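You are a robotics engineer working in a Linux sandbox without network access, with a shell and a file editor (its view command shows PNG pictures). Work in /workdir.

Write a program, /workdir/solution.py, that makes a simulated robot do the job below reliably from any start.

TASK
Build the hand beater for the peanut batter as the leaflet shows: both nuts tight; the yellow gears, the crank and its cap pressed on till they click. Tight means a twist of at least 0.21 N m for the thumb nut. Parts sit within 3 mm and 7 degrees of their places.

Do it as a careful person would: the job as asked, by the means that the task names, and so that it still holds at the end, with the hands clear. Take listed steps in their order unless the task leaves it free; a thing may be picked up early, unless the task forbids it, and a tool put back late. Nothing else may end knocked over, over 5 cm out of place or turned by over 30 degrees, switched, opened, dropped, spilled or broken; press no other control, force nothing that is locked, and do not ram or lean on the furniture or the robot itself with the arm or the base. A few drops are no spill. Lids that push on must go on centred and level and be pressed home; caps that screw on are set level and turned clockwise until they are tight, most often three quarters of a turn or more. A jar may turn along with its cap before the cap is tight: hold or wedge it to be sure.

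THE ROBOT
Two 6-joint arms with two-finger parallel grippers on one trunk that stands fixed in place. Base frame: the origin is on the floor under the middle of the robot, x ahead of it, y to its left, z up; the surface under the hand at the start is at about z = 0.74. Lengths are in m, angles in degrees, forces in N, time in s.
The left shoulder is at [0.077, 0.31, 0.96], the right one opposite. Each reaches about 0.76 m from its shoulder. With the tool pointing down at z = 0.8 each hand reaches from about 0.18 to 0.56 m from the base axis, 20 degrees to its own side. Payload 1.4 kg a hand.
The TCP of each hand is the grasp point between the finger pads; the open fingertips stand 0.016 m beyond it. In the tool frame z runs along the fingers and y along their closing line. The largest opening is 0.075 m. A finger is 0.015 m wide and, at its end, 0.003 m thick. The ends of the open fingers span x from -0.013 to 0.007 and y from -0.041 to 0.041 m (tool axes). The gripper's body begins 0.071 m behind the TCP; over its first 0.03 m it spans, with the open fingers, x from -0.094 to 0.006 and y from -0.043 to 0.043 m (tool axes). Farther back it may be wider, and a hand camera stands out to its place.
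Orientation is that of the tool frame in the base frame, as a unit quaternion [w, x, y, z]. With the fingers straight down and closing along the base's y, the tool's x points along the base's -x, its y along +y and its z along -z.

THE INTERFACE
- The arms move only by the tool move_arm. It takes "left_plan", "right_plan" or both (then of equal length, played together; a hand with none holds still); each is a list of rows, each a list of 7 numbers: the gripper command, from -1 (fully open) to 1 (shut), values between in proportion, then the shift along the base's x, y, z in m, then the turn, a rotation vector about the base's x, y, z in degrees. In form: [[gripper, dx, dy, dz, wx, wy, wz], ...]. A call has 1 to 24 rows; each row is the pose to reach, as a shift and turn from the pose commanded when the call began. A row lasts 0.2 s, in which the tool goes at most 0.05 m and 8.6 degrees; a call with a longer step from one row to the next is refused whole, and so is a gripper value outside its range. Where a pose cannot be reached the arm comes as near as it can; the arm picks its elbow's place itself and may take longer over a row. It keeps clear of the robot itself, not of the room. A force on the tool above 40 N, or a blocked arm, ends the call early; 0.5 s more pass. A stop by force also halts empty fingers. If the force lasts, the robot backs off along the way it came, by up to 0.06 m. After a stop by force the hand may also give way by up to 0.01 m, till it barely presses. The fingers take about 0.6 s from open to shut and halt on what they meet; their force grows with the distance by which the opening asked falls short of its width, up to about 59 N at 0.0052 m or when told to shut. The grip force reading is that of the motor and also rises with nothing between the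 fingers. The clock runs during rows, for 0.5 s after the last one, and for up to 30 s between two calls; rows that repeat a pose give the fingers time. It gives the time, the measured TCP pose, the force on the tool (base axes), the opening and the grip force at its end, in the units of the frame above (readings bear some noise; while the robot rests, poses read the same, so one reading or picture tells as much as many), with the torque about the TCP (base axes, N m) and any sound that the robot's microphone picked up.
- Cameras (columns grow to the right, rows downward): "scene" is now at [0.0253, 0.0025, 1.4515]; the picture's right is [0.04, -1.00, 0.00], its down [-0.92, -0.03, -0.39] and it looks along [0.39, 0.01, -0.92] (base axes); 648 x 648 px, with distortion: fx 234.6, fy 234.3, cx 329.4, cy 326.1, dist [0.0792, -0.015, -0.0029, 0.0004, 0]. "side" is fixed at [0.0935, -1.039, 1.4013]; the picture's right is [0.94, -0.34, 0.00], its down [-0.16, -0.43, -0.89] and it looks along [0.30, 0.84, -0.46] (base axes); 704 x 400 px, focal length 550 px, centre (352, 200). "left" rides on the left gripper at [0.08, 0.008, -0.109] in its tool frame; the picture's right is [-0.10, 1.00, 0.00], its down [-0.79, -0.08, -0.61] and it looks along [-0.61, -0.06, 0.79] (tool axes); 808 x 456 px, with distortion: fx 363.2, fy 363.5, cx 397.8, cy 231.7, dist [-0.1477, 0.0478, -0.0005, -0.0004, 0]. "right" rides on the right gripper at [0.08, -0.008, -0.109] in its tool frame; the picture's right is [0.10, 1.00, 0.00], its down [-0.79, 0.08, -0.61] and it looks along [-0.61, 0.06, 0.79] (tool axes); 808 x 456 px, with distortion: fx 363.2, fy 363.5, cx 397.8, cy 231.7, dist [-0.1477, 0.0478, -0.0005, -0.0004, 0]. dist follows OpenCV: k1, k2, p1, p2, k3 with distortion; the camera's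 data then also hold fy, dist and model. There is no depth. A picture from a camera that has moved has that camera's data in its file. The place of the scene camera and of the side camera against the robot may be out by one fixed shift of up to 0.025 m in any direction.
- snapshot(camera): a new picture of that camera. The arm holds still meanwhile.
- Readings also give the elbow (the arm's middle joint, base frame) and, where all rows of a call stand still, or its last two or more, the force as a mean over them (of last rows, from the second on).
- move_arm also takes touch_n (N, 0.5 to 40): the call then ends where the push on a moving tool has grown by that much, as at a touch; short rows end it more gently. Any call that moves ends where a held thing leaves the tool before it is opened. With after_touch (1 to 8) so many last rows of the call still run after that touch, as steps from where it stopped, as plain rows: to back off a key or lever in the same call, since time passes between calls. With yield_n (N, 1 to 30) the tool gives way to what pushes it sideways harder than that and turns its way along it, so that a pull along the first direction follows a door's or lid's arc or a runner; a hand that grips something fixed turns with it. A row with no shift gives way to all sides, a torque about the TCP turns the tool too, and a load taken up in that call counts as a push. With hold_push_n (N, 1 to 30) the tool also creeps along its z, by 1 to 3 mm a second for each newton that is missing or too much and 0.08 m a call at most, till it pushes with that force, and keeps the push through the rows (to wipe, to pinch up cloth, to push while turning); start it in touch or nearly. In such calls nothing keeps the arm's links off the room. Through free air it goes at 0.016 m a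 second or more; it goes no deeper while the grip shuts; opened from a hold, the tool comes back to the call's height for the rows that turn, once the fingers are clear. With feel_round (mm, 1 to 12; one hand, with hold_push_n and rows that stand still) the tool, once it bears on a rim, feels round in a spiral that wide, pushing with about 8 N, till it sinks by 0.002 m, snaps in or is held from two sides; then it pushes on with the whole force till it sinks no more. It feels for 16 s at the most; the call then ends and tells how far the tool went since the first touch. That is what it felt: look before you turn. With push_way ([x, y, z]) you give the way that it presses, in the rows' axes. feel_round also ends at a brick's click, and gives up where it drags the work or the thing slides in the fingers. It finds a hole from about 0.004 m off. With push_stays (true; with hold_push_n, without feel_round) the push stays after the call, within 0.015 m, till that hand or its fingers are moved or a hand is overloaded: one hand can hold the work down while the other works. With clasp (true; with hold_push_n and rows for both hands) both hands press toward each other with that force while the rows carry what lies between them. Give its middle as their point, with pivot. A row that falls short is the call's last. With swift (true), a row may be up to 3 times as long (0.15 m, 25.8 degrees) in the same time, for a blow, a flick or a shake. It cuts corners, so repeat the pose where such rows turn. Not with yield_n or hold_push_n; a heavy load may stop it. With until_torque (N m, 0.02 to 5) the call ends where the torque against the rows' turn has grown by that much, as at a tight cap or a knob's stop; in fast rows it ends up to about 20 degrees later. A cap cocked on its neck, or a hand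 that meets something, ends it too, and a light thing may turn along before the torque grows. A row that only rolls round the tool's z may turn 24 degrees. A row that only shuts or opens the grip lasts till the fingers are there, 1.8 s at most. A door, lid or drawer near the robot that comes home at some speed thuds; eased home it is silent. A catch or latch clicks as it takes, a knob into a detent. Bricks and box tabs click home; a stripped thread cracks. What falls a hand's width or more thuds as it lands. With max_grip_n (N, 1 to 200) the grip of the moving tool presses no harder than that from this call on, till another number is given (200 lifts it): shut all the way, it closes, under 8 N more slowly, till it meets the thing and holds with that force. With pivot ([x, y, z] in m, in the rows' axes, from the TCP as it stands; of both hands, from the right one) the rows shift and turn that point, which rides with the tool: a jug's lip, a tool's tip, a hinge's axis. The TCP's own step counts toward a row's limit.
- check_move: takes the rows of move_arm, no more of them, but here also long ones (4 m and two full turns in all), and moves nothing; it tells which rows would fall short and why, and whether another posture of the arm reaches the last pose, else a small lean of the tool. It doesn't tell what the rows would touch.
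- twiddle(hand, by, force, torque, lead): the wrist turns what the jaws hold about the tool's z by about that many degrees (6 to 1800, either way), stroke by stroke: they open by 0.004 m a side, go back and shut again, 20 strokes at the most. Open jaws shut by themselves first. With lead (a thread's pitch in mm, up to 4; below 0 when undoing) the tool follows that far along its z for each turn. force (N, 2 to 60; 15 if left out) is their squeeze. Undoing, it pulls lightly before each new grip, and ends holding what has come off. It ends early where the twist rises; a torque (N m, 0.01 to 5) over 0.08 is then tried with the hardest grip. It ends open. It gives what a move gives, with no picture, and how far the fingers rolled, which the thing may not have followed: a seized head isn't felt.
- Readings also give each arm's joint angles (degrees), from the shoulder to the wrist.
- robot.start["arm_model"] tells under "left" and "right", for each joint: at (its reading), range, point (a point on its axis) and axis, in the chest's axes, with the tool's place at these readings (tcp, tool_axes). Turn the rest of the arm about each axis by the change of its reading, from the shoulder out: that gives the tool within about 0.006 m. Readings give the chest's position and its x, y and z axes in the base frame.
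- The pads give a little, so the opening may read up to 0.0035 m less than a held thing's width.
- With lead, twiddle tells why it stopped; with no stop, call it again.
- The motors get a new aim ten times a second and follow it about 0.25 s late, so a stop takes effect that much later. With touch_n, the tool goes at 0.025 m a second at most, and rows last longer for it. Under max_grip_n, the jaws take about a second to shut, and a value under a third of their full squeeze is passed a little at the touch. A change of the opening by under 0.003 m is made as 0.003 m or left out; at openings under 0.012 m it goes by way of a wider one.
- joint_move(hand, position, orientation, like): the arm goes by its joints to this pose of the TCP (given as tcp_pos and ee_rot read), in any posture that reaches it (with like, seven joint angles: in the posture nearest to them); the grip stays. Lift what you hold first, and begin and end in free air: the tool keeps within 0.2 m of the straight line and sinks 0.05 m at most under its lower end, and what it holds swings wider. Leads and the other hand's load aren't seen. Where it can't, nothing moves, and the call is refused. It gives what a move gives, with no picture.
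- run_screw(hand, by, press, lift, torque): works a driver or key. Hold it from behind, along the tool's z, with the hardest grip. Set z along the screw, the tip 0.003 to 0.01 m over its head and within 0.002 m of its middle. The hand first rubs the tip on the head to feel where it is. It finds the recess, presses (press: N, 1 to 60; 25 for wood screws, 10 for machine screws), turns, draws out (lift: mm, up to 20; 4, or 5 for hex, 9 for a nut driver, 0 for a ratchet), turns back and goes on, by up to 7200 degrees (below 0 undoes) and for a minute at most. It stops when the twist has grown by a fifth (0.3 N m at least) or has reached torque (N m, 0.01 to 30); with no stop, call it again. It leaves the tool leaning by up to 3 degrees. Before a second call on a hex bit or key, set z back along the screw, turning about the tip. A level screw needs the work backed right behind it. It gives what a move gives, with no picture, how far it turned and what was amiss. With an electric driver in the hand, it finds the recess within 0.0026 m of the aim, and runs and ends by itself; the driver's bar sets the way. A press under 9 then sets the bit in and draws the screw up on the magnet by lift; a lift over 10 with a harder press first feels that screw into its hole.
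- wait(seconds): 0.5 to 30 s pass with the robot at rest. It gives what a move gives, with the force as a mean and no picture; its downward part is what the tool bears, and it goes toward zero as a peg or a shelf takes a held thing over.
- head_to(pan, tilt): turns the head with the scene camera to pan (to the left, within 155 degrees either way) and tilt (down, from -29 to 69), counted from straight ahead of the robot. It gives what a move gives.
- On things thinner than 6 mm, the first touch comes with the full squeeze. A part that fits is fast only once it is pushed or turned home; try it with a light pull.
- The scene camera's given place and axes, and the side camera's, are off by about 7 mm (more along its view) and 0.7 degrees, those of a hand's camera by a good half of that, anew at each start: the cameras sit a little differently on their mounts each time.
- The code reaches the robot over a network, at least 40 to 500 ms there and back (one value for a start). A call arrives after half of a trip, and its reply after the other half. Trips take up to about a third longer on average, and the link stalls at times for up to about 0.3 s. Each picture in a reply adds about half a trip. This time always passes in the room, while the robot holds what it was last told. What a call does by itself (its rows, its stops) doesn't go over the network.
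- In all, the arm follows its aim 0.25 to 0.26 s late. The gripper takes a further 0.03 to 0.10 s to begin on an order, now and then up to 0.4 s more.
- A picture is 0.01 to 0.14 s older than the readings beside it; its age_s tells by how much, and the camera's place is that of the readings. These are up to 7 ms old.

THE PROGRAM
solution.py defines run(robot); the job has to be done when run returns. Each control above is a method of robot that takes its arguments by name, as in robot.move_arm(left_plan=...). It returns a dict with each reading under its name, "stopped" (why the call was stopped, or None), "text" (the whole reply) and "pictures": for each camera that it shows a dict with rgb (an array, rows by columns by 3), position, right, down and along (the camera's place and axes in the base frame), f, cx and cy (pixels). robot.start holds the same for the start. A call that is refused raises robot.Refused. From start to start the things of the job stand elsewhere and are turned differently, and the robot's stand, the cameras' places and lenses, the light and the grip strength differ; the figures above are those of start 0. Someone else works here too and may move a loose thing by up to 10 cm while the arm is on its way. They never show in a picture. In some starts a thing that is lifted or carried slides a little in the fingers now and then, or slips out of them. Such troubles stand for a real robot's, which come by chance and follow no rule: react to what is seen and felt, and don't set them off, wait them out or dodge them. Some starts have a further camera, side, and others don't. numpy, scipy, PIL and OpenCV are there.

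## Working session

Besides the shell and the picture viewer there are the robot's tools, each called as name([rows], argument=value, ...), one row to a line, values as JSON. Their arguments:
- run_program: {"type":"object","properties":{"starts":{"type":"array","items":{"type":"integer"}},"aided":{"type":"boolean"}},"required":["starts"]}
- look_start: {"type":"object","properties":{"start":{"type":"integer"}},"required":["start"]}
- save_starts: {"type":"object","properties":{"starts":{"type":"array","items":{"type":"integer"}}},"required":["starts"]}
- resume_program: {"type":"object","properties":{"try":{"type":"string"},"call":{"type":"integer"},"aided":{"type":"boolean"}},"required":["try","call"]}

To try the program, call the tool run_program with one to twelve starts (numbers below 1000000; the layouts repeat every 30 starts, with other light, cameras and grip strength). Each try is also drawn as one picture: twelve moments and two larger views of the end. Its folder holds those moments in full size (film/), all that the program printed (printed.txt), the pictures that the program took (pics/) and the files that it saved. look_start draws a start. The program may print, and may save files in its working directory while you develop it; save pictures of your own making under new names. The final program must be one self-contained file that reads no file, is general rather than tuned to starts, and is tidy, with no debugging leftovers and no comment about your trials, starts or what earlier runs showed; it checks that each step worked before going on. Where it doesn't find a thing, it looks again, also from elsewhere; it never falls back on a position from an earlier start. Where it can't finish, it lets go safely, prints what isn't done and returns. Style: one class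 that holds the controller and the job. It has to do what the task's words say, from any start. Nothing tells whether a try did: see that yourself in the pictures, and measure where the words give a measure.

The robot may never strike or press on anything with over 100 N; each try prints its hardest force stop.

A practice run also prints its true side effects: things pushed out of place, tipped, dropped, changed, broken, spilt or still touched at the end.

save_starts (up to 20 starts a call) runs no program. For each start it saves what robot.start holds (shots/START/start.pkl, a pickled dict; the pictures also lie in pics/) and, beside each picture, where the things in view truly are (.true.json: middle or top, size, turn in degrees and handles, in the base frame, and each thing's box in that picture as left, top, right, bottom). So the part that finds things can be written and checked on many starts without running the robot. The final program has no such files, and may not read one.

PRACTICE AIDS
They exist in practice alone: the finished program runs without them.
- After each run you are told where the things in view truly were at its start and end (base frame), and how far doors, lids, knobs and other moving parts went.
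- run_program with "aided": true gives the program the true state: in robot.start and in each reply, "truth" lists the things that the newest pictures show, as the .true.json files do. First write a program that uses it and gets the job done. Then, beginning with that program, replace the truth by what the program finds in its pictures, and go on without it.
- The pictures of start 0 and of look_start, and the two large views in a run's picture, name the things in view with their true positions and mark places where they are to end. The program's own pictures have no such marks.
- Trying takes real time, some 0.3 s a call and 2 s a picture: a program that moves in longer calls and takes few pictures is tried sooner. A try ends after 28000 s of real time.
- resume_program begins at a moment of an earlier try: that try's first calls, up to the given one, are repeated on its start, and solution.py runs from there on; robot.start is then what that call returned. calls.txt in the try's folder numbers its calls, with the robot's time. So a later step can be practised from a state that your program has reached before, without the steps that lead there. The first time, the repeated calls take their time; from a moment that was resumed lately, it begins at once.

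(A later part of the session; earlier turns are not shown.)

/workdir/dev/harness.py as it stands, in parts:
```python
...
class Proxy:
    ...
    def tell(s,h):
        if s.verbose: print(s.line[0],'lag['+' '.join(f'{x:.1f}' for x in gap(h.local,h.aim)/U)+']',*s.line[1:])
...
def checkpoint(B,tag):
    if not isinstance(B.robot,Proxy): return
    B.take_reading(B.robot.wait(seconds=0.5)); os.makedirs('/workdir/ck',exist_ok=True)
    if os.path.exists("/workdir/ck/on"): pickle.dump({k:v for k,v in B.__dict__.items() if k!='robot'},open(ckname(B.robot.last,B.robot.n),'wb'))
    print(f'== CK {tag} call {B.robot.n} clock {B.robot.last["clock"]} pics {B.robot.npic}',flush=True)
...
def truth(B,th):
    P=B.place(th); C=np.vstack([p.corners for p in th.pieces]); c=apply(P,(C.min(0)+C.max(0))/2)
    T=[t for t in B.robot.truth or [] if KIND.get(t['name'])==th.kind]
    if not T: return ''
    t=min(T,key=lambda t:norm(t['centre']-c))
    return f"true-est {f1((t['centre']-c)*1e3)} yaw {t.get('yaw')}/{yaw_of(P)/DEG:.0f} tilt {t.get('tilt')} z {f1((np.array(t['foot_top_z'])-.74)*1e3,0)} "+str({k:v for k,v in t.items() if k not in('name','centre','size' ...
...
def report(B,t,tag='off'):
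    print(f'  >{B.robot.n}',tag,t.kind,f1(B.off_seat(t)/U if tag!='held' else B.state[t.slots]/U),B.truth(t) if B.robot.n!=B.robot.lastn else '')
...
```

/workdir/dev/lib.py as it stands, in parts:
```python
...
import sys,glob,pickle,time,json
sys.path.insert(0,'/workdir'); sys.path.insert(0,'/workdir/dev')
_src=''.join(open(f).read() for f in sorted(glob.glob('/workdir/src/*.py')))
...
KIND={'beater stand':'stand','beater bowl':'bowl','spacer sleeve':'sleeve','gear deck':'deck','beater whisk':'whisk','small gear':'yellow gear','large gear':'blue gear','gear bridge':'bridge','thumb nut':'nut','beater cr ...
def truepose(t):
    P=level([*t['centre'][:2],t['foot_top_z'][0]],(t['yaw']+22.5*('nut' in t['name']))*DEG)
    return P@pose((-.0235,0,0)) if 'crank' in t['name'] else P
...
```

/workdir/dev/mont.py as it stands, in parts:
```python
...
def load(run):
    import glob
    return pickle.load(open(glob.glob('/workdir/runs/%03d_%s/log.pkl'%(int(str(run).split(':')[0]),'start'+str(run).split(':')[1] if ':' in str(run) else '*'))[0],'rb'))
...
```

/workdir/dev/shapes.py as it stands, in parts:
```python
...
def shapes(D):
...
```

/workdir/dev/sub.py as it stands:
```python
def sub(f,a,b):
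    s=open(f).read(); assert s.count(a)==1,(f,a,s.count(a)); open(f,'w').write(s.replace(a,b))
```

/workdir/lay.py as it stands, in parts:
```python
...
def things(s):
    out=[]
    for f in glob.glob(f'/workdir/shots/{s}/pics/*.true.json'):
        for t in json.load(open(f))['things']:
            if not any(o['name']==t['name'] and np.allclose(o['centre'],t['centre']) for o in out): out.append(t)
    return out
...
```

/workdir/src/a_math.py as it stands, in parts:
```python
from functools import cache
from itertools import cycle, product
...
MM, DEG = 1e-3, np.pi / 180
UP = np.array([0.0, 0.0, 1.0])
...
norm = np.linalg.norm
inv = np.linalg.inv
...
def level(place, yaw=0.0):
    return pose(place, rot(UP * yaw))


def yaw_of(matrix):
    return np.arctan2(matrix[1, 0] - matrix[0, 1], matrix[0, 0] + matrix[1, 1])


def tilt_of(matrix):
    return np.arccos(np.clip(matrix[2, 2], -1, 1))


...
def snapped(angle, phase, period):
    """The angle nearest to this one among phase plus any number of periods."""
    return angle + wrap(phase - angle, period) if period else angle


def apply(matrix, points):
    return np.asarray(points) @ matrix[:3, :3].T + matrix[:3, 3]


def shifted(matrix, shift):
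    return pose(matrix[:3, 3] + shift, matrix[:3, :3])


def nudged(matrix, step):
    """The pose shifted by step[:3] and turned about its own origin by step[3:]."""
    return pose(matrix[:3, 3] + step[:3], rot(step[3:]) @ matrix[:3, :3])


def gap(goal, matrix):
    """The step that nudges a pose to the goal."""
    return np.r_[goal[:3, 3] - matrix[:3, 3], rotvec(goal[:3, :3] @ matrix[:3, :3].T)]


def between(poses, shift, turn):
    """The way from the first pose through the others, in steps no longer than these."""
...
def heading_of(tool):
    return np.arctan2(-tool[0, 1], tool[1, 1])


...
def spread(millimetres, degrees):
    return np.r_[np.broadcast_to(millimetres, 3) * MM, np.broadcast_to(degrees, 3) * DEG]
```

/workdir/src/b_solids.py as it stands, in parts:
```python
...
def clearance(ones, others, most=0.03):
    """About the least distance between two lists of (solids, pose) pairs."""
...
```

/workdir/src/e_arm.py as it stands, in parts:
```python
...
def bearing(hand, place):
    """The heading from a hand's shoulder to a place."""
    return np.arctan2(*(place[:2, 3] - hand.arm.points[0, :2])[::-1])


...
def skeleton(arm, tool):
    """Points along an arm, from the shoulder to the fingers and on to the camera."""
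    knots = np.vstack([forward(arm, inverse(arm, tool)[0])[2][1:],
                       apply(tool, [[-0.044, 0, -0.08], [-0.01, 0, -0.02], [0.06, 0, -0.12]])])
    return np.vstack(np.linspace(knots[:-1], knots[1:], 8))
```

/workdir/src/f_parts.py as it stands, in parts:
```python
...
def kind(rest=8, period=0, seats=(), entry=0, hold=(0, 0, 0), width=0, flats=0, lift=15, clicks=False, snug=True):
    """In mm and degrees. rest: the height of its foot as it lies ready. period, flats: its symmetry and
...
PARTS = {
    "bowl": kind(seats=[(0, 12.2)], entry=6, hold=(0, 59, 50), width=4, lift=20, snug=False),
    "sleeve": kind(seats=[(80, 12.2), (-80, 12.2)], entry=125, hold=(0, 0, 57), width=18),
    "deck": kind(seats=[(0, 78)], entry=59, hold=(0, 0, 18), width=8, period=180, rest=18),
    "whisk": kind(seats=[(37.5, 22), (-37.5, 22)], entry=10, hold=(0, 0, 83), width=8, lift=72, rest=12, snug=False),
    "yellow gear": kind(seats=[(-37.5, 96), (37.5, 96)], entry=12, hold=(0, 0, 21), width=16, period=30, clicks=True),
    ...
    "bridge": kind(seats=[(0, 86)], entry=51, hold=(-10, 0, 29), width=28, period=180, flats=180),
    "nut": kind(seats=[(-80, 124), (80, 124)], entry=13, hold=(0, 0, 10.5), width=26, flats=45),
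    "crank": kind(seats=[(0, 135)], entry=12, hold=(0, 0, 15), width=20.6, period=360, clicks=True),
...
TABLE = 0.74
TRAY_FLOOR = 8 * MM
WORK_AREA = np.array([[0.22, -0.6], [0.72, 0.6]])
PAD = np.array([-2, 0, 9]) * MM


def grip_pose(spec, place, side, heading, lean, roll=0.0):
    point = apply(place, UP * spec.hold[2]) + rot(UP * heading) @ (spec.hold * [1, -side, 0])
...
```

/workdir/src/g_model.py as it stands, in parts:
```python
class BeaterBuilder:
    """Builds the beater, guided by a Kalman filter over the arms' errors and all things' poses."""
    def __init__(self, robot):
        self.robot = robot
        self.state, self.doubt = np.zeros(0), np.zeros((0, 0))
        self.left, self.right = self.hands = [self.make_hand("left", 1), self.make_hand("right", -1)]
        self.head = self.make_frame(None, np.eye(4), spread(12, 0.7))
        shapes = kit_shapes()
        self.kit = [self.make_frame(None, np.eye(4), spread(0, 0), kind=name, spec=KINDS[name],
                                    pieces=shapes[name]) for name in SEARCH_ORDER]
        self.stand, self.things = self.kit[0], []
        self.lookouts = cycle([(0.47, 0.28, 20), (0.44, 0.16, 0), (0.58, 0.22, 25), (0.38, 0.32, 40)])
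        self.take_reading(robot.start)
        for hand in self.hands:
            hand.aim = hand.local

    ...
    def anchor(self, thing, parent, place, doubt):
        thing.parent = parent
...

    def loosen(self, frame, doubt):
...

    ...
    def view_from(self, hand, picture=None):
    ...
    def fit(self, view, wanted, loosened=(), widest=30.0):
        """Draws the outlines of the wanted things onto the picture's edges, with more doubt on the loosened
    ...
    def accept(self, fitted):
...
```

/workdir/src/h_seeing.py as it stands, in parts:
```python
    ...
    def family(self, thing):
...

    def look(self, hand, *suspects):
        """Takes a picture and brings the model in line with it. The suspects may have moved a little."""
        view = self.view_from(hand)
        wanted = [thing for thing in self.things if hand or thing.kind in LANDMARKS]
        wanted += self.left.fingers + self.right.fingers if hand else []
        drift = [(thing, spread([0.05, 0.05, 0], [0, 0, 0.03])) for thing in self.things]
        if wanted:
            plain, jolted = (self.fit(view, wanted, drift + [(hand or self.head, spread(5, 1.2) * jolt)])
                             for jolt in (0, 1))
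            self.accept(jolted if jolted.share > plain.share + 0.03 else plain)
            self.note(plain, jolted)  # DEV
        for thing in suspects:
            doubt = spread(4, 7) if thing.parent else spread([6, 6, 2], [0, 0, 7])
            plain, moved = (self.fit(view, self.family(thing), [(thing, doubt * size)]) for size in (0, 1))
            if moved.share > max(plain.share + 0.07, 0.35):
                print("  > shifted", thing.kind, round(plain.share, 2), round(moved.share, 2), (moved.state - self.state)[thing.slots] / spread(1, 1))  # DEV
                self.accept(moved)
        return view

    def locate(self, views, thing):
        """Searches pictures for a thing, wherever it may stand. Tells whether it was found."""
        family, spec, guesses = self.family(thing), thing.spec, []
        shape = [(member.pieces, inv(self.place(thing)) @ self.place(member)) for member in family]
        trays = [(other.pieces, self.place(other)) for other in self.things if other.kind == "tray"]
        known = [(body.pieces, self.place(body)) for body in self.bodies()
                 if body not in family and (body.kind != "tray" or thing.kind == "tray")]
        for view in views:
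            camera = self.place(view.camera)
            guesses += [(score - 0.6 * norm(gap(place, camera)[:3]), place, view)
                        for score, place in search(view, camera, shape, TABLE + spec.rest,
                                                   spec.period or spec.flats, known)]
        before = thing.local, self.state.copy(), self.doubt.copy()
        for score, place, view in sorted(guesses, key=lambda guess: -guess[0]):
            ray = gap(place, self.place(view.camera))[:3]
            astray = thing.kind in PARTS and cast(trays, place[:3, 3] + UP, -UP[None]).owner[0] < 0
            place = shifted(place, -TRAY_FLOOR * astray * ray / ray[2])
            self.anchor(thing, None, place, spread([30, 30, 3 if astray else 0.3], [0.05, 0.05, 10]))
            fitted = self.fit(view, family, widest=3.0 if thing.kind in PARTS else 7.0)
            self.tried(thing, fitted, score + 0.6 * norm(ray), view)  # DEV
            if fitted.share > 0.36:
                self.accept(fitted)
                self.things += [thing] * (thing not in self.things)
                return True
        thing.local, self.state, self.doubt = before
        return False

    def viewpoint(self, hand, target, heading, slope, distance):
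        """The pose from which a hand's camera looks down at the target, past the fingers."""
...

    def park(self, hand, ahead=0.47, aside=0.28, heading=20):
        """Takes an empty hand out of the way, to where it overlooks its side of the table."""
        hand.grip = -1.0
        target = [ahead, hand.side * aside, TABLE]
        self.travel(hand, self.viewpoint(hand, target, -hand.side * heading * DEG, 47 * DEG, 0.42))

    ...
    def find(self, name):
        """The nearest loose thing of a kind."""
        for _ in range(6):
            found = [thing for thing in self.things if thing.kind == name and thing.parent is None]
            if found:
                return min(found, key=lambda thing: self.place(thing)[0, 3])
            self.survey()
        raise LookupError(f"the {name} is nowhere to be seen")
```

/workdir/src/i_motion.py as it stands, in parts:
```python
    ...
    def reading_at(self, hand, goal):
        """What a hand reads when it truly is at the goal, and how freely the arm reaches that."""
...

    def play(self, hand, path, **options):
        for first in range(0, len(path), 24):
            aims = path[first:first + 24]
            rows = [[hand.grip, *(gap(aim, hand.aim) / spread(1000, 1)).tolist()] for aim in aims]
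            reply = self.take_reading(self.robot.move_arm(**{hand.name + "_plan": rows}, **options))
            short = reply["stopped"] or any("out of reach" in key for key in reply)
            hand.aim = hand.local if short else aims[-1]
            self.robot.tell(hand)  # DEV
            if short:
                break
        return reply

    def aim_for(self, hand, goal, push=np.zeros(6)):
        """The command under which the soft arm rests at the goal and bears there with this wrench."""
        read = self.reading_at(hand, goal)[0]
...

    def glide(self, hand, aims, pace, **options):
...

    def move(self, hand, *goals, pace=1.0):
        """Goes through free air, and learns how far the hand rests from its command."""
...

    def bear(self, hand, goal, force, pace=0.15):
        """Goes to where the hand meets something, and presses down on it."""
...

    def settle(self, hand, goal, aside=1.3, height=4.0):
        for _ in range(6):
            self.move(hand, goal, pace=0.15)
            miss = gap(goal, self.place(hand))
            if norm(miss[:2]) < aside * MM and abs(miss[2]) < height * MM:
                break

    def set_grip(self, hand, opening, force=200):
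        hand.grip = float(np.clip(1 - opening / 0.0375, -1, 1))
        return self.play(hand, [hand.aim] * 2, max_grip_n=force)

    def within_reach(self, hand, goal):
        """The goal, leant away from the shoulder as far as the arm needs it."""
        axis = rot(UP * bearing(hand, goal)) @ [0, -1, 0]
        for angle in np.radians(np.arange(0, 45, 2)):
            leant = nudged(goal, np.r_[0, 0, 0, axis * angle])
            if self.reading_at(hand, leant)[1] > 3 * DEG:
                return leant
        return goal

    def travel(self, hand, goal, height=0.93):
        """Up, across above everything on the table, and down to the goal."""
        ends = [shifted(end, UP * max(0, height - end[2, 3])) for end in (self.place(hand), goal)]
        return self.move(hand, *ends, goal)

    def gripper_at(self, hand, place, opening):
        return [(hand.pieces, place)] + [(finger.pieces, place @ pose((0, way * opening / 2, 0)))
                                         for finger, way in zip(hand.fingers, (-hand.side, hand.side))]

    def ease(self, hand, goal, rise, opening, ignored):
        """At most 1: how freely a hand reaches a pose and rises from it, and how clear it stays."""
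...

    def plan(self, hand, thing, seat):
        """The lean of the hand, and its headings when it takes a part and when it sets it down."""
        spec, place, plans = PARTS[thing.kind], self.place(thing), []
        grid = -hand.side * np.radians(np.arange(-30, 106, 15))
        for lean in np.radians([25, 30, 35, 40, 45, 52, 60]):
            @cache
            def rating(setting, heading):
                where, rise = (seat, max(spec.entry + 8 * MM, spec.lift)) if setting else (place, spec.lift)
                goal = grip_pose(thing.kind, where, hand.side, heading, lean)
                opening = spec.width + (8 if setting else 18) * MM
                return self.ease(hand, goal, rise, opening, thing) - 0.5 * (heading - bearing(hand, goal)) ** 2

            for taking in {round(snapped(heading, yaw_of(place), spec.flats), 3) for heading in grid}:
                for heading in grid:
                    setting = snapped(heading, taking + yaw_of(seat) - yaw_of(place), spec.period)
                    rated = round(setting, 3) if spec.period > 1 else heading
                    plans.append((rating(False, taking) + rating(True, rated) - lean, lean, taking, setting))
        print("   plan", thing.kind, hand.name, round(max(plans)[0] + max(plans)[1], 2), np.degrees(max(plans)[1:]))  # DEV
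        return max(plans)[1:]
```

```bash
cd /workdir && grep -h -E "other arm" runs/0*/out.txt | cut -c1-50,100-400 | head -3; cat > /tmp/e.py <<'E'
import sys,re; sys.path.insert(0,'/workdir/dev')
from sub import sub
f='/workdir/src/f_parts.py'
sub(f,'seats=[(-80, 124), (80, 124)], entry=13,','seats=[(-80, 131), (80, 131)], entry=6,')
sub(f,'TRAY_FLOOR = 8 * MM\n','TRAY_FLOOR = 8 * MM\nTHREAD = 7 * MM\nTIGHT = 0.3\n')
f='/workdir/src/g_model.py'
sub(f,'[(0.47, 0.28, 20), (0.44, 0.16, 0), (0.58, 0.22, 25), (0.38, 0.32, 40)]','[(0.42, 0.28, 12), (0.52, 0.22, 20), (0.38, 0.32, 40), (0.44, 0.16, 0)]')
sub(f,'pieces=shapes[name]) for name','pieces=shapes[name], home=None, fast=False) for name')
f='/workdir/src/h_seeing.py'
sub(f,'''                self.accept(moved)
        return view
''','''                self.accept(moved)
        for thing in wanted:
            if thing.parent is None and thing is not self.stand and thing.seen >= 0:
                thing.support = min(thing.support + thing.seen - 0.25, 0.5)
                if thing.support < 0:
                    self.forget(thing)
        if self.stand in wanted and self.stand.seen < 0.2:
            self.locate([view], self.stand)
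        return view

    def forget(self, thing):
        print("  > forget", thing.kind, self.truth(thing))  # DEV
        self.things = [other for other in self.things if other is not thing]
        thing.parent = None

    def confirm(self, hand, thing):
        self.loosen(thing, spread([2, 2, 0], [0, 0, 3]))
        self.look(hand, thing)
        print(f"  >{self.robot.n} confirm {thing.seen:.2f}", self.truth(thing))  # DEV
        if not thing.seen > 0.25:
            self.forget(thing)
            raise RuntimeError(f"the {thing.kind} is no longer where it was seen")
''')
sub(f,'''            if fitted.share > 0.36:
                self.accept(fitted)
''','''            if fitted.share > max(0.38, 0.95 + 0.2 * astray - score):
                self.accept(fitted)
                thing.support = 0.1
''')
sub(f,'''            guesses += [(score - 0.6 * norm(gap(place, camera)[:3]), place, view)
''','''            guesses += [(score, gap(place, camera)[:3], place, view)
''')
sub(f,'''        for score, place, view in sorted(guesses, key=lambda guess: -guess[0]):
            ray = gap(place, self.place(view.camera))[:3]
''','''        for score, ray, place, view in sorted(guesses, key=lambda guess: 0.6 * norm(guess[1]) - guess[0]):
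''')
sub(f,'score + 0.6 * norm(ray), view)','score, view)')
sub(f,'ahead=0.47, aside=0.28, heading=20','ahead=0.42, aside=0.28, heading=12')
sub(f,'''        for _ in range(6):
            found = [thing for thing in self.things if thing.kind == name and thing.parent is None]
            if found:
                return min(found, key=lambda thing: self.place(thing)[0, 3])
''','''        for _ in range(7):
            found = [thing for thing in self.things
                     if thing.kind == name and thing.parent is None and thing.support > 0.2]
            if found and self.stand in self.things:
                return min(found, key=lambda thing: self.place(thing)[:3, 3] @ [1, 0, -10])
''')
sub(f,'"""The nearest loose thing of a kind."""','"""A loose thing of this kind that was seen from two places; the highest and nearest first."""')

f='/workdir/src/i_motion.py'; s=open(f).read()
s=s[:s.index('    def settle(')]+'''    def settle(self, hand, goal, aside=1.3, height=4.0):
        """Creeps up to the goal until it rests within these millimetres of it, or nearly."""
        if norm(gap(goal, self.place(hand))[:2]) > 20 * MM:
            self.travel(hand, goal)
        for _ in range(7):
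            self.move(hand, goal, pace=0.15)
            miss = gap(goal, self.place(hand))
            if norm(miss[:2]) < aside * MM and abs(miss[2]) < height * MM:
                return
        if norm(miss[:3]) > 7 * MM:
            raise RuntimeError(f"the {hand.name} hand does not get to its place")

    def open_to(self, hand, opening):
        hand.grip = float(np.clip(1 - opening / 0.0375, -1, 1))

    def set_grip(self, hand, opening):
        self.open_to(hand, opening)
        return self.play(hand, [hand.aim] * 2)

'''+s[s.index('    def within_reach('):s.index('    def travel(')]+'''    def corners(self, bodies):
        return np.vstack([apply(self.place(body), piece.corners) for body in bodies for piece in body.pieces])

    def travel(self, hand, goal):
        """Up, across above everything on the table, and down to the goal."""
        here = self.place(hand)
        riding = apply(inv(here), self.corners(self.family(hand) + hand.fingers))
        standing = [thing for thing in self.things if thing.parent not in self.hands]
        height = max([TABLE + 0.137] + [self.corners([thing])[:, 2].max() for thing in standing]) + 0.03
        ends = [shifted(end, UP * max(0, height - apply(end, riding)[:, 2].min())) for end in (here, goal)]
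        return self.move(hand, *ends, goal)

'''+s[s.index('    def gripper_at('):s.index('    def plan(')]+'''    def plan(self, hand, thing, seat):
        """The lean and roll of the hand, and its headings when it takes a part and when it sets it down."""
        spec, place, plans = thing.spec, self.place(thing), []
        grid = -hand.side * np.radians(np.arange(-30, 106, 15))
        rolls = [0, -10, 10, -17, 17] if spec.flats > 1 else [0]
        for slant in product(np.radians([25, 30, 35, 40, 45, 52, 60]), np.radians(rolls)):
            @cache
            def rating(setting, heading):
                where, rise = (seat, max(spec.entry + 8 * MM, spec.lift)) if setting else (place, spec.lift)
                goal = grip_pose(spec, where, hand.side, heading, *slant)
                opening = spec.width + (8 if setting else 16) * MM
                return self.ease(hand, goal, rise, opening, thing) - 0.5 * (heading - bearing(hand, goal)) ** 2

            for taking in {round(snapped(heading, yaw_of(place), spec.flats), 3) for heading in grid}:
                for heading in grid:
                    setting = snapped(heading, taking + yaw_of(seat) - yaw_of(place), spec.period)
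                    rated = rating(False, taking) + rating(True, round(setting, 3) if spec.period > 1 else heading)
                    plans.append((rated - slant[0] - abs(slant[1]), slant, taking, setting))
        print("   plan", thing.kind, hand.name, round(max(plans)[0], 2), np.degrees(np.hstack(max(plans)[1:])).round())  # DEV
        return max(plans)[1:]
'''
open(f,'w').write(s)
sub(f,'''            self.robot.tell(hand)  # DEV
            if short:
''','''            self.robot.tell(hand)  # DEV
            other = self.other(hand)
            if "other arm" in reply["text"] and yields:
                self.play(other, [shifted(other.aim, [-0.02, other.side * 0.04, 0.01])] * 3, 0)
                return self.play(hand, between([hand.aim, *path[first + len(aims) - 1:]], 0.02, 5 * DEG), yields - 1)
            if short:
''')
sub(f,'''    def play(self, hand, path, **options):
''','''    def other(self, hand):
        return self.right if hand is self.left else self.left

    def play(self, hand, path, yields=3, **options):
        """Commands a row of poses. Where the other arm is in the way, that one yields."""
''')
E
python /tmp/e.py
cat > src/j_job.py <<'E'

    # ------------------------------------------------------------ taking and carrying

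    def nearer_hand(self, place):
        return self.left if place[1, 3] > 0.02 else self.right

    def pick(self, hand, thing, slant, heading):
        spec = thing.spec

        def goal(up=0.0):
            place = shifted(self.place(thing), UP * up)
            return grip_pose(spec, place, hand.side, snapped(heading, yaw_of(place), spec.flats), *slant)

        self.open_to(hand, spec.width + 18 * MM)
        self.travel(hand, goal(45 * MM))
        self.confirm(hand, thing)
        self.move(hand, goal(16 * MM), pace=0.3)
        self.confirm(hand, thing)
        self.settle(hand, goal(), 1.5, 1.5)
        self.confirm(hand, thing)
        if norm(gap(goal(), self.place(hand))[:3]) > 2.5 * MM:
            self.settle(hand, goal(), 1.5, 1.5)
        if thing.home is None:
            thing.home = self.place(thing)
        miss = gap(inv(goal()) @ self.place(hand), np.eye(4)) * [1, 0, 1, 0, 1, 0]
        held = inv(goal() @ nudged(np.eye(4), miss)) @ self.place(thing)
        self.set_grip(hand, 0)
        self.check_hold(hand, thing)
        self.anchor(thing, hand, self.place(hand) @ held, spread(1.5, 2))
        self.move(hand, shifted(self.place(hand), UP * (spec.lift + 10 * MM)), pace=0.25)
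        self.check_hold(hand, thing)
        self.look(hand, thing)
        self.report(thing, "held")  # DEV

    def holds(self, hand, thing):
        return hand.grip == 1 and max(thing.spec.width - 4.5 * MM, MM) < hand.opening < thing.spec.width + 4 * MM

    def check_hold(self, hand, thing):
        if not self.holds(hand, thing):
            raise RuntimeError(f"the {thing.kind} is not in the fingers")

    def watch(self, hand, target, work):
        """Sets a hand's camera to see the target from the side, clear of the other arm at its work."""
        worker, works = self.other(hand), [shifted(work, UP * up) for up in (-0.04, 0, 0.04)]
        gripper = [body for place in works for body in self.gripper_at(worker, place, 0.04)]
        bones = np.vstack([skeleton(worker.arm, place) for place in works])
        square = heading_of(work) - hand.side * np.pi / 2
        choices = product(-hand.side * np.radians(np.arange(0, 76, 15)), np.arange(0.27, 0.46, 0.02))
        for heading, distance in sorted(choices, key=lambda pair: pair[1] + 0.15 * (pair[0] - square) ** 2):
            goal = self.viewpoint(hand, target, heading, 27 * DEG, distance)
            if (cdist(bones, skeleton(hand.arm, goal)).min() > 0.14 and self.reading_at(hand, goal)[1] > 0.05
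                    and clearance(self.gripper_at(hand, goal, 0.075), gripper, 0.06) > 0.05):
                print("   watch", round(heading / DEG), round(distance, 2))  # DEV
                hand.grip = -1.0
                return self.travel(hand, goal)
        return self.park(hand)

    def target(self, thing):
        return self.place(thing.base) @ thing.seat

    def carrying(self, thing, place):
        """The pose of the hand that brings the thing in it to this place."""
        return place @ inv(self.place(thing)) @ self.place(thing.parent)

    def over(self, thing, up):
        return self.carrying(thing, shifted(self.target(thing), UP * up))

    def off_seat(self, thing):
        return gap(self.place(thing), self.target(thing))

    def sight(self, hand, thing):
        """Sees with both hands' cameras how a carried thing sits in the fingers."""
        self.check_hold(hand, thing)
        self.loosen(thing, spread([1, 0.2, 1], [0.5, 2, 0.5]))
        self.look(hand, thing)
        self.look(self.other(hand), thing)
        self.report(thing)  # DEV

    def bring(self, hand, thing, base, seat, heading):
        """Carries a thing to just above where it meets its seat on the base."""
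        spec = thing.spec
        yaw = yaw_of(self.place(thing)) + heading - heading_of(self.place(hand)) - yaw_of(self.place(base) @ seat)
        thing.base, thing.seat = base, seat @ level((0, 0, 0), snapped(yaw, 0, spec.period))
        clear = max(spec.entry + 14 * MM, spec.lift)
        self.travel(hand, self.over(thing, max(clear, TABLE + 0.16 - self.target(thing)[2, 3])))
        for up in (clear - 5 * MM, spec.entry + 5 * MM):
            self.sight(hand, thing)
            self.settle(hand, self.over(thing, up))

    # ------------------------------------------------------------ fitting parts together

    def stir(self, hand, thing, up, radius, swing=0.0):
        """Rubs the thing round on what it rests on, and rocks it about the vertical."""
        aims = []
        for phase in np.radians(np.arange(0, 721, 45)):
            size = radius * min(1, phase / np.pi, 2 * (4 - phase / np.pi))
            step = level((size * np.cos(phase), size * np.sin(phase), up), swing * np.sin(phase / 2))
            aims.append(self.aim_for(hand, self.carrying(thing, self.target(thing) @ step), 2.5 * DOWN))
        self.glide(hand, aims, 0.5)
        self.report(thing, "stirred")  # DEV

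    def enter(self, hand, thing):
        """Feels a part's hole onto its pin. Tells whether it sank."""
        touch = thing.spec.entry - 2 * MM
        self.glide(hand, [self.aim_for(hand, self.over(thing, touch), force * DOWN) for force in (0, 2.5)], 0.08)
        self.report(thing, "entry")  # DEV
        for radius in (2.5 * MM, 4.5 * MM):
            if self.off_seat(thing)[2] > touch - 2 * MM:
                self.stir(hand, thing, touch, radius)
        return self.off_seat(thing)[2] < touch - 2 * MM

    def set_down(self, hand, thing):
        """Lowers a part onto its seat, rocking it where it catches. Tells whether it got there."""
        for rocked in (False, True):
            if rocked:
                self.stir(hand, thing, self.off_seat(thing)[2] - 2 * MM, 2.5 * MM, 10 * DEG * (thing.spec.period < 1))
            self.glide(hand, [self.aim_for(hand, self.over(thing, -3 * MM)),
                              self.aim_for(hand, self.over(thing, -MM), 1.5 * DOWN)], 0.12)
            self.report(thing, "down")  # DEV
            if self.off_seat(thing)[2] < 3.5 * MM:
                return True
        return False

    def lower(self, hand, thing):
        spec = thing.spec
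        for _ in range(4):
            if (not spec.snug or self.enter(hand, thing)) and self.set_down(hand, thing):
                return
            self.bear(hand, self.over(thing, spec.entry + 10 * MM), 0)
            self.sight(hand, thing)
            self.settle(hand, self.over(thing, spec.entry + 5 * MM))
        raise RuntimeError(f"the {thing.kind} does not go on")

    def press(self, hand, thing):
        """Presses a held part, ever harder, until it clicks."""
        for force in (9, 14, 19, 24, 28, 32):
            self.check_hold(hand, thing)
            heard = self.bear(hand, self.over(thing, 0), force, 0.3).get("heard") or ""
            self.report(thing, force)  # DEV
            thing.fast = "snap" in heard or "click" in heard
            if thing.fast:
                break
        self.bear(hand, self.over(thing, 0), 2.5, 0.25)
        if not thing.fast:
            raise RuntimeError(f"the {thing.kind} does not click")

    def release(self, hand, thing):
        place, rest = self.place(thing), self.place(hand)
        self.open_to(hand, thing.spec.width + 10 * MM)
        self.glide(hand, [self.aim_for(hand, shifted(rest, UP * up * MM)) for up in (-2, 0, 1, 2, 40)], 0.3)
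        self.anchor(thing, thing.base, place, spread(1.5, [1, 1, 4]))

    def inspect(self, things):
        """Sees with both hands' cameras whether parts sit right. Those that don't count as loose again."""
        shares = []
        for hand in self.hands:
            self.look(hand, *things)
            shares.append([thing.seen for thing in things])
        for thing, share in zip(things, np.fmax(*shares)):
            self.report(thing, f"free {share:.2f}")  # DEV
            if share < 0.28:
                self.forget(thing)
            elif norm(self.off_seat(thing)[:3] * [0.6, 0.6, 1]) > 3 * MM or tilt_of(self.place(thing)) > 6 * DEG:
                self.anchor(thing, None, self.place(thing), spread(1, 2))
            if thing.parent is None:
                raise RuntimeError(f"the {thing.kind} does not sit in its place")

    def mount(self, name, seat):
        thing = self.find(name)
        spec, hand = thing.spec, self.nearer_hand(self.place(thing))
        slant, taking, setting = self.plan(hand, thing, self.place(self.stand) @ seat)
        self.pick(hand, thing, slant, taking)
        place = shifted(self.place(self.stand) @ seat, UP * spec.entry)
        self.watch(self.other(hand), place[:3, 3], grip_pose(spec, place, hand.side, setting, *slant))
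        self.bring(hand, thing, self.stand, seat, setting)
        self.lower(hand, thing)
        if spec.clicks and not thing.fast:
            self.press(hand, thing)
        self.release(hand, thing)
        self.inspect([thing] + [whisk for whisk in self.bare_whisks() if whisk is not thing])

    def mounted(self, name, seat):
        """The part of this kind that sits at this place along the stand, if any."""
        return next((thing for thing in self.family(self.stand)
                     if thing.kind == name and abs(thing.seat[0, 3] - seat[0, 3]) < MM), None)

    def bare_whisks(self):
        return [thing for thing in self.family(self.stand)
                if thing.kind == "whisk" and not self.mounted("yellow gear", thing.seat)]

    def screw(self, nut):
        """Turns a nut down its post, stroke by stroke, until it withstands a firm twist."""
        hand = self.nearer_hand(self.target(nut))
        self.park(self.other(hand))

        def grip(heading, up=0.0):
            return grip_pose(nut.spec, shifted(self.target(nut), UP * (up - 5 * MM)), hand.side, heading, 30 * DEG)

        def turn(headings, pace, **options):
            reply = self.glide(hand, [self.aim_for(hand, grip(heading)) for heading in headings], pace, **options)
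            print(f"  >{self.robot.n} turn", reply[hand.name + "_ft_torque"][2], round(gap(hand.local, hand.aim)[5] / DEG, 1), reply["stopped"])  # DEV
            return reply["stopped"], reply[hand.name + "_ft_torque"][2]

        sweep = [heading for heading in bearing(hand, self.target(nut)) + np.radians(np.arange(67.5, -68, -22.5))
                 if self.reading_at(hand, grip(heading, 8 * MM))[1] > 6 * DEG]
        if len(sweep) < 3:
            raise RuntimeError("the nut is out of reach")
        sweep = sweep[:len(sweep) - 1 + len(sweep) % 2]
        print("   sweep", hand.name, np.degrees(sweep).round())  # DEV
        self.open_to(hand, 40 * MM)
        self.travel(hand, grip(sweep[len(sweep) // 2], 35 * MM))
        self.confirm(hand, nut)
        self.settle(hand, grip(sweep[len(sweep) // 2]), 2)
        stalled = False
        for stroke in range(60):
            self.move(hand, grip(sweep[0]), pace=2)
            if stalled or stroke % 5 == 0:
                self.loosen(nut, spread([0.2, 0.2, 2.5], [0.3, 0.3, 10]))
                self.look(hand, self.stand, nut)
                self.report(nut, f"nut {nut.seen:.2f}")  # DEV
            self.set_grip(hand, 0)
            self.check_hold(hand, nut)
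            if stalled and any(turn([sweep[0] - angle], 0.5)[1] > TIGHT for angle in np.radians(np.arange(9, 46, 9))):
                nut.fast = self.off_seat(nut)[2] < 1.5 * MM - THREAD
                break
            stopped, twist = turn(sweep[1 + stalled:], 1.5, until_torque=TIGHT)
            stalled = bool(stopped) or twist > 0.7 * TIGHT
            self.set_grip(hand, 40 * MM)
        self.set_grip(hand, 40 * MM)
        self.move(hand, shifted(self.place(hand), UP * 30 * MM), pace=0.3)
        if not nut.fast:
            raise RuntimeError("the nut does not come tight on the bridge")

    # ------------------------------------------------------------ the job

    def chores(self):
        """What is left to do, in the leaflet's order."""
        chores = []
        for name, spec in PARTS.items():
            for seat in spec.seats:
                thing = self.mounted(name, seat)
                if thing is None:
                    chores.append((f"fit a {name}", partial(self.mount, name, seat)))
                elif name == "nut" and not thing.fast:
                    chores.append(("tighten a nut", partial(self.screw, thing)))
        return chores

    def free_hands(self):
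        """Puts what a hand still holds back where it came from, and lets go."""
        for hand in self.hands:
            for thing in self.family(hand)[1:]:
                if self.holds(hand, thing):
                    self.move(hand, shifted(self.place(hand), UP * 25 * MM), pace=0.25)
                    self.bring(hand, thing, None, thing.home, bearing(hand, thing.home))
                    self.set_down(hand, thing)
                    self.release(hand, thing)
                else:
                    self.forget(thing)
            if hand.grip == 1:
                self.set_grip(hand, hand.opening + 16 * MM)

    def build(self):
        for hand in self.hands:
            self.accept(self.fit(self.view_from(hand, self.robot.start["pictures"].get(hand.name)), hand.fingers))
        setbacks = 0
        while self.chores() and setbacks < 10:
            try:
                self.free_hands()
                self.chores()[0][1]()
                self.checkpoint(str(len(self.chores())))  # DEV
            except (RuntimeError, LookupError, self.robot.Refused) as trouble:
                print("Setback:", trouble)
                setbacks += 10 if isinstance(trouble, LookupError) else 1
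        self.free_hands()
        for hand in self.hands:
            self.park(hand)
        left = [words for words, _ in self.chores()]
        print("Not done: " + ", ".join(left) if left else "The beater is built.")
E
sed -i 's/^from functools import cache/from functools import cache, partial/' src/a_math.py
cat > dev/exp.py <<'E'
from harness import *
def main(B): B.build()
E
cat > dev/t6.py <<'E'
from lib import *
import io
out=sys.stdout
for s in map(int,sys.argv[1:]):
    sys.stdout=io.StringIO()
    B=BeaterBuilder(Rec(start=pickle.load(open(f'/workdir/shots/{s}/start.pkl','rb'))))
    for t in lay.things(s):
        th=[x for x in B.kit if x.kind==KIND[t['name']] and x not in B.things][0]; B.anchor(th,None,truepose(t),U); B.things.append(th); th.support=1
    S=B.place(B.stand); o=f'{s} {S[0,3]:.3f} {S[1,3]:.3f} {yaw_of(S)/DEG:.0f}'
    for k,sp in PARTS.items():
        for seat in sp.seats:
            th=B.find(k); h=B.nearer_hand(B.place(th))
            sl,a,b=B.plan(h,th,S@seat)
            e=[B.reading_at(h,grip_pose(sp,shifted(P,UP*u),h.side,hd,*sl))[1]/DEG for P,u,hd in((B.place(th),sp.lift,a),(S@seat,max(sp.lift,sp.entry+.008),b))]
            if k in('bridge','deck') or min(e)<7 or sl[0]>.75: o+=f' | {k[:4]} L{sl[0]/DEG:.0f} R{sl[1]/DEG:.0f} h{a/DEG:.0f},{b/DEG:.0f} s{e[0]:.0f},{e[1]:.0f}'
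            if k=='nut':
                hh=B.nearer_hand(S@seat); o+=' n%d'%sum(B.reading_at(hh,grip_pose(sp,shifted(S@seat,UP*.003),hh.side,hd,30*DEG))[1]>6*DEG for hd in bearing(hh,S@seat)+np.radians(np.arange(67.5,-68,-22.5)))
            B.anchor(th,B.stand,S@seat,U)
    print(o,file=out,flush=True)
E
cd dev; python t6.py 17 26 0 1 2 3 4 5 6 7 8 9 10 11 12 > /tmp/a.txt & python t6.py 13 14 15 16 18 19 20 21 22 23 24 25 27 28 29; wait; cat /tmp/a.txt
```

```text
13 0.478 0.004 -86 | deck L25 R0 h15,19 s21,20 | brid L25 R0 h90,94 s24,10 n7 n7
14 0.463 0.058 -90 | deck L25 R0 h30,31 s31,14 | brid L30 R0 h89,90 s35,11 n7 n7
15 0.495 0.060 -88 | deck L30 R0 h30,32 s24,14 | brid L40 R0 h90,92 s25,10 n7 n7
16 0.482 0.011 -90 | deck L25 R0 h15,15 s21,17 | brid L30 R0 h90,90 s24,14 n7 n7
18 0.499 0.077 -101 | deck L35 R0 h30,19 s28,14 | brid L40 R0 h90,79 s25,15 | nut L45 R0 h23,45 s19,11 n7 n7
19 0.473 0.087 -83 | deck L30 R0 h30,37 s34,13 | brid L45 R0 h90,97 s29,13 n7 n7
20 0.481 0.066 -92 | deck L30 R0 h30,28 s24,16 | brid L35 R0 h90,88 s25,11 n7 n7
21 0.501 0.050 -88 | deck L30 R0 h30,32 s24,14 | brid L45 R0 h90,92 s25,14 n7 n7
22 0.497 0.053 -87 | deck L30 R0 h30,33 s24,15 | brid L40 R0 h90,93 s25,9 n7 n7
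23 0.498 0.076 -108 | deck L35 R0 h30,12 s28,13 | brid L35 R0 h90,72 s25,13 | nut L45 R0 h23,45 s19,10 n7 n7
24 0.493 0.060 -100 | deck L30 R0 h30,20 s24,12 | brid L35 R0 h90,80 s25,13 | nut L45 R0 h23,45 s20,17 n7 n7
25 0.497 0.075 -98 | deck L35 R0 h30,22 s28,16 | brid L40 R0 h90,82 s25,14 | nut L45 R0 h23,45 s19,13 n7 n7
27 0.495 0.057 -96 | deck L30 R0 h30,24 s24,14 | brid L35 R0 h90,84 s25,11 n7 n7
28 0.495 0.061 -88 | deck L30 R0 h30,30 s24,13 | brid L45 R0 h92,92 s23,14 n7 n7
29 0.494 0.028 -97 | deck L25 R0 h30,23 s20,12 | brid L30 R0 h90,83 s24,11 n7 n7
17 0.507 0.073 -75 | deck L35 R0 h15,30 s29,15 | brid L25 R-17 h90,105 s37,9 n7 n5
26 0.506 0.073 -69 | deck L35 R0 h15,36 s29,16 | brid L30 R-17 h90,111 s35,9 n7 n5
0 0.506 0.018 -82 | deck L25 R0 h15,24 s21,11 | brid L25 R-10 h89,98 s30,12 n7 n7
1 0.474 0.078 -85 | deck L30 R0 h30,35 s34,15 | brid L40 R0 h90,95 s31,12 n7 n7
2 0.488 0.082 -95 | deck L30 R0 h45,40 s21,11 | brid L40 R0 h90,85 s24,14 | nut L45 R0 h23,45 s20,15 n7 n7
3 0.459 0.072 -91 | deck L25 R0 h30,29 s29,12 | brid L30 R0 h90,89 s33,10 n7 n7
4 0.463 0.064 -81 | deck L25 R0 h15,24 s30,12 | brid L40 R0 h90,99 s30,13 n7 n7
5 0.498 0.076 -94 | deck L35 R0 h30,29 s29,17 | brid L40 R0 h87,86 s27,11 | nut L45 R0 h-25,45 s19,14 n7 n7
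6 0.460 0.094 -84 | deck L30 R0 h30,36 s34,15 | brid L40 R0 h90,96 s31,12 n7 n7
7 0.486 0.039 -91 | deck L25 R0 h15,18 s22,11 | brid L35 R0 h86,89 s25,13 n7 n7
8 0.467 0.077 -83 | deck L30 R0 h30,39 s34,17 | brid L40 R0 h88,97 s32,12 n7 n7
9 0.504 0.038 -81 | deck L30 R0 h15,24 s26,15 | brid L30 R-10 h90,99 s28,12 n7 n7
10 0.451 0.059 -90 | deck L25 R0 h30,30 s29,16 | brid L25 R0 h90,90 s33,9 n7 n7
11 0.488 0.058 -90 | deck L30 R0 h30,30 s24,16 | brid L40 R0 h90,90 s25,14 n7 n7
12 0.491 0.046 -94 | deck L25 R0 h30,26 s20,9 | brid L35 R0 h90,86 s24,13 n7 n7
```

```bash
cd /workdir && cat src/*.py > /tmp/all.py && (python -m pyflakes /tmp/all.py 2>&1 | head)
```

```text
python3.13: No module named pyflakes
```

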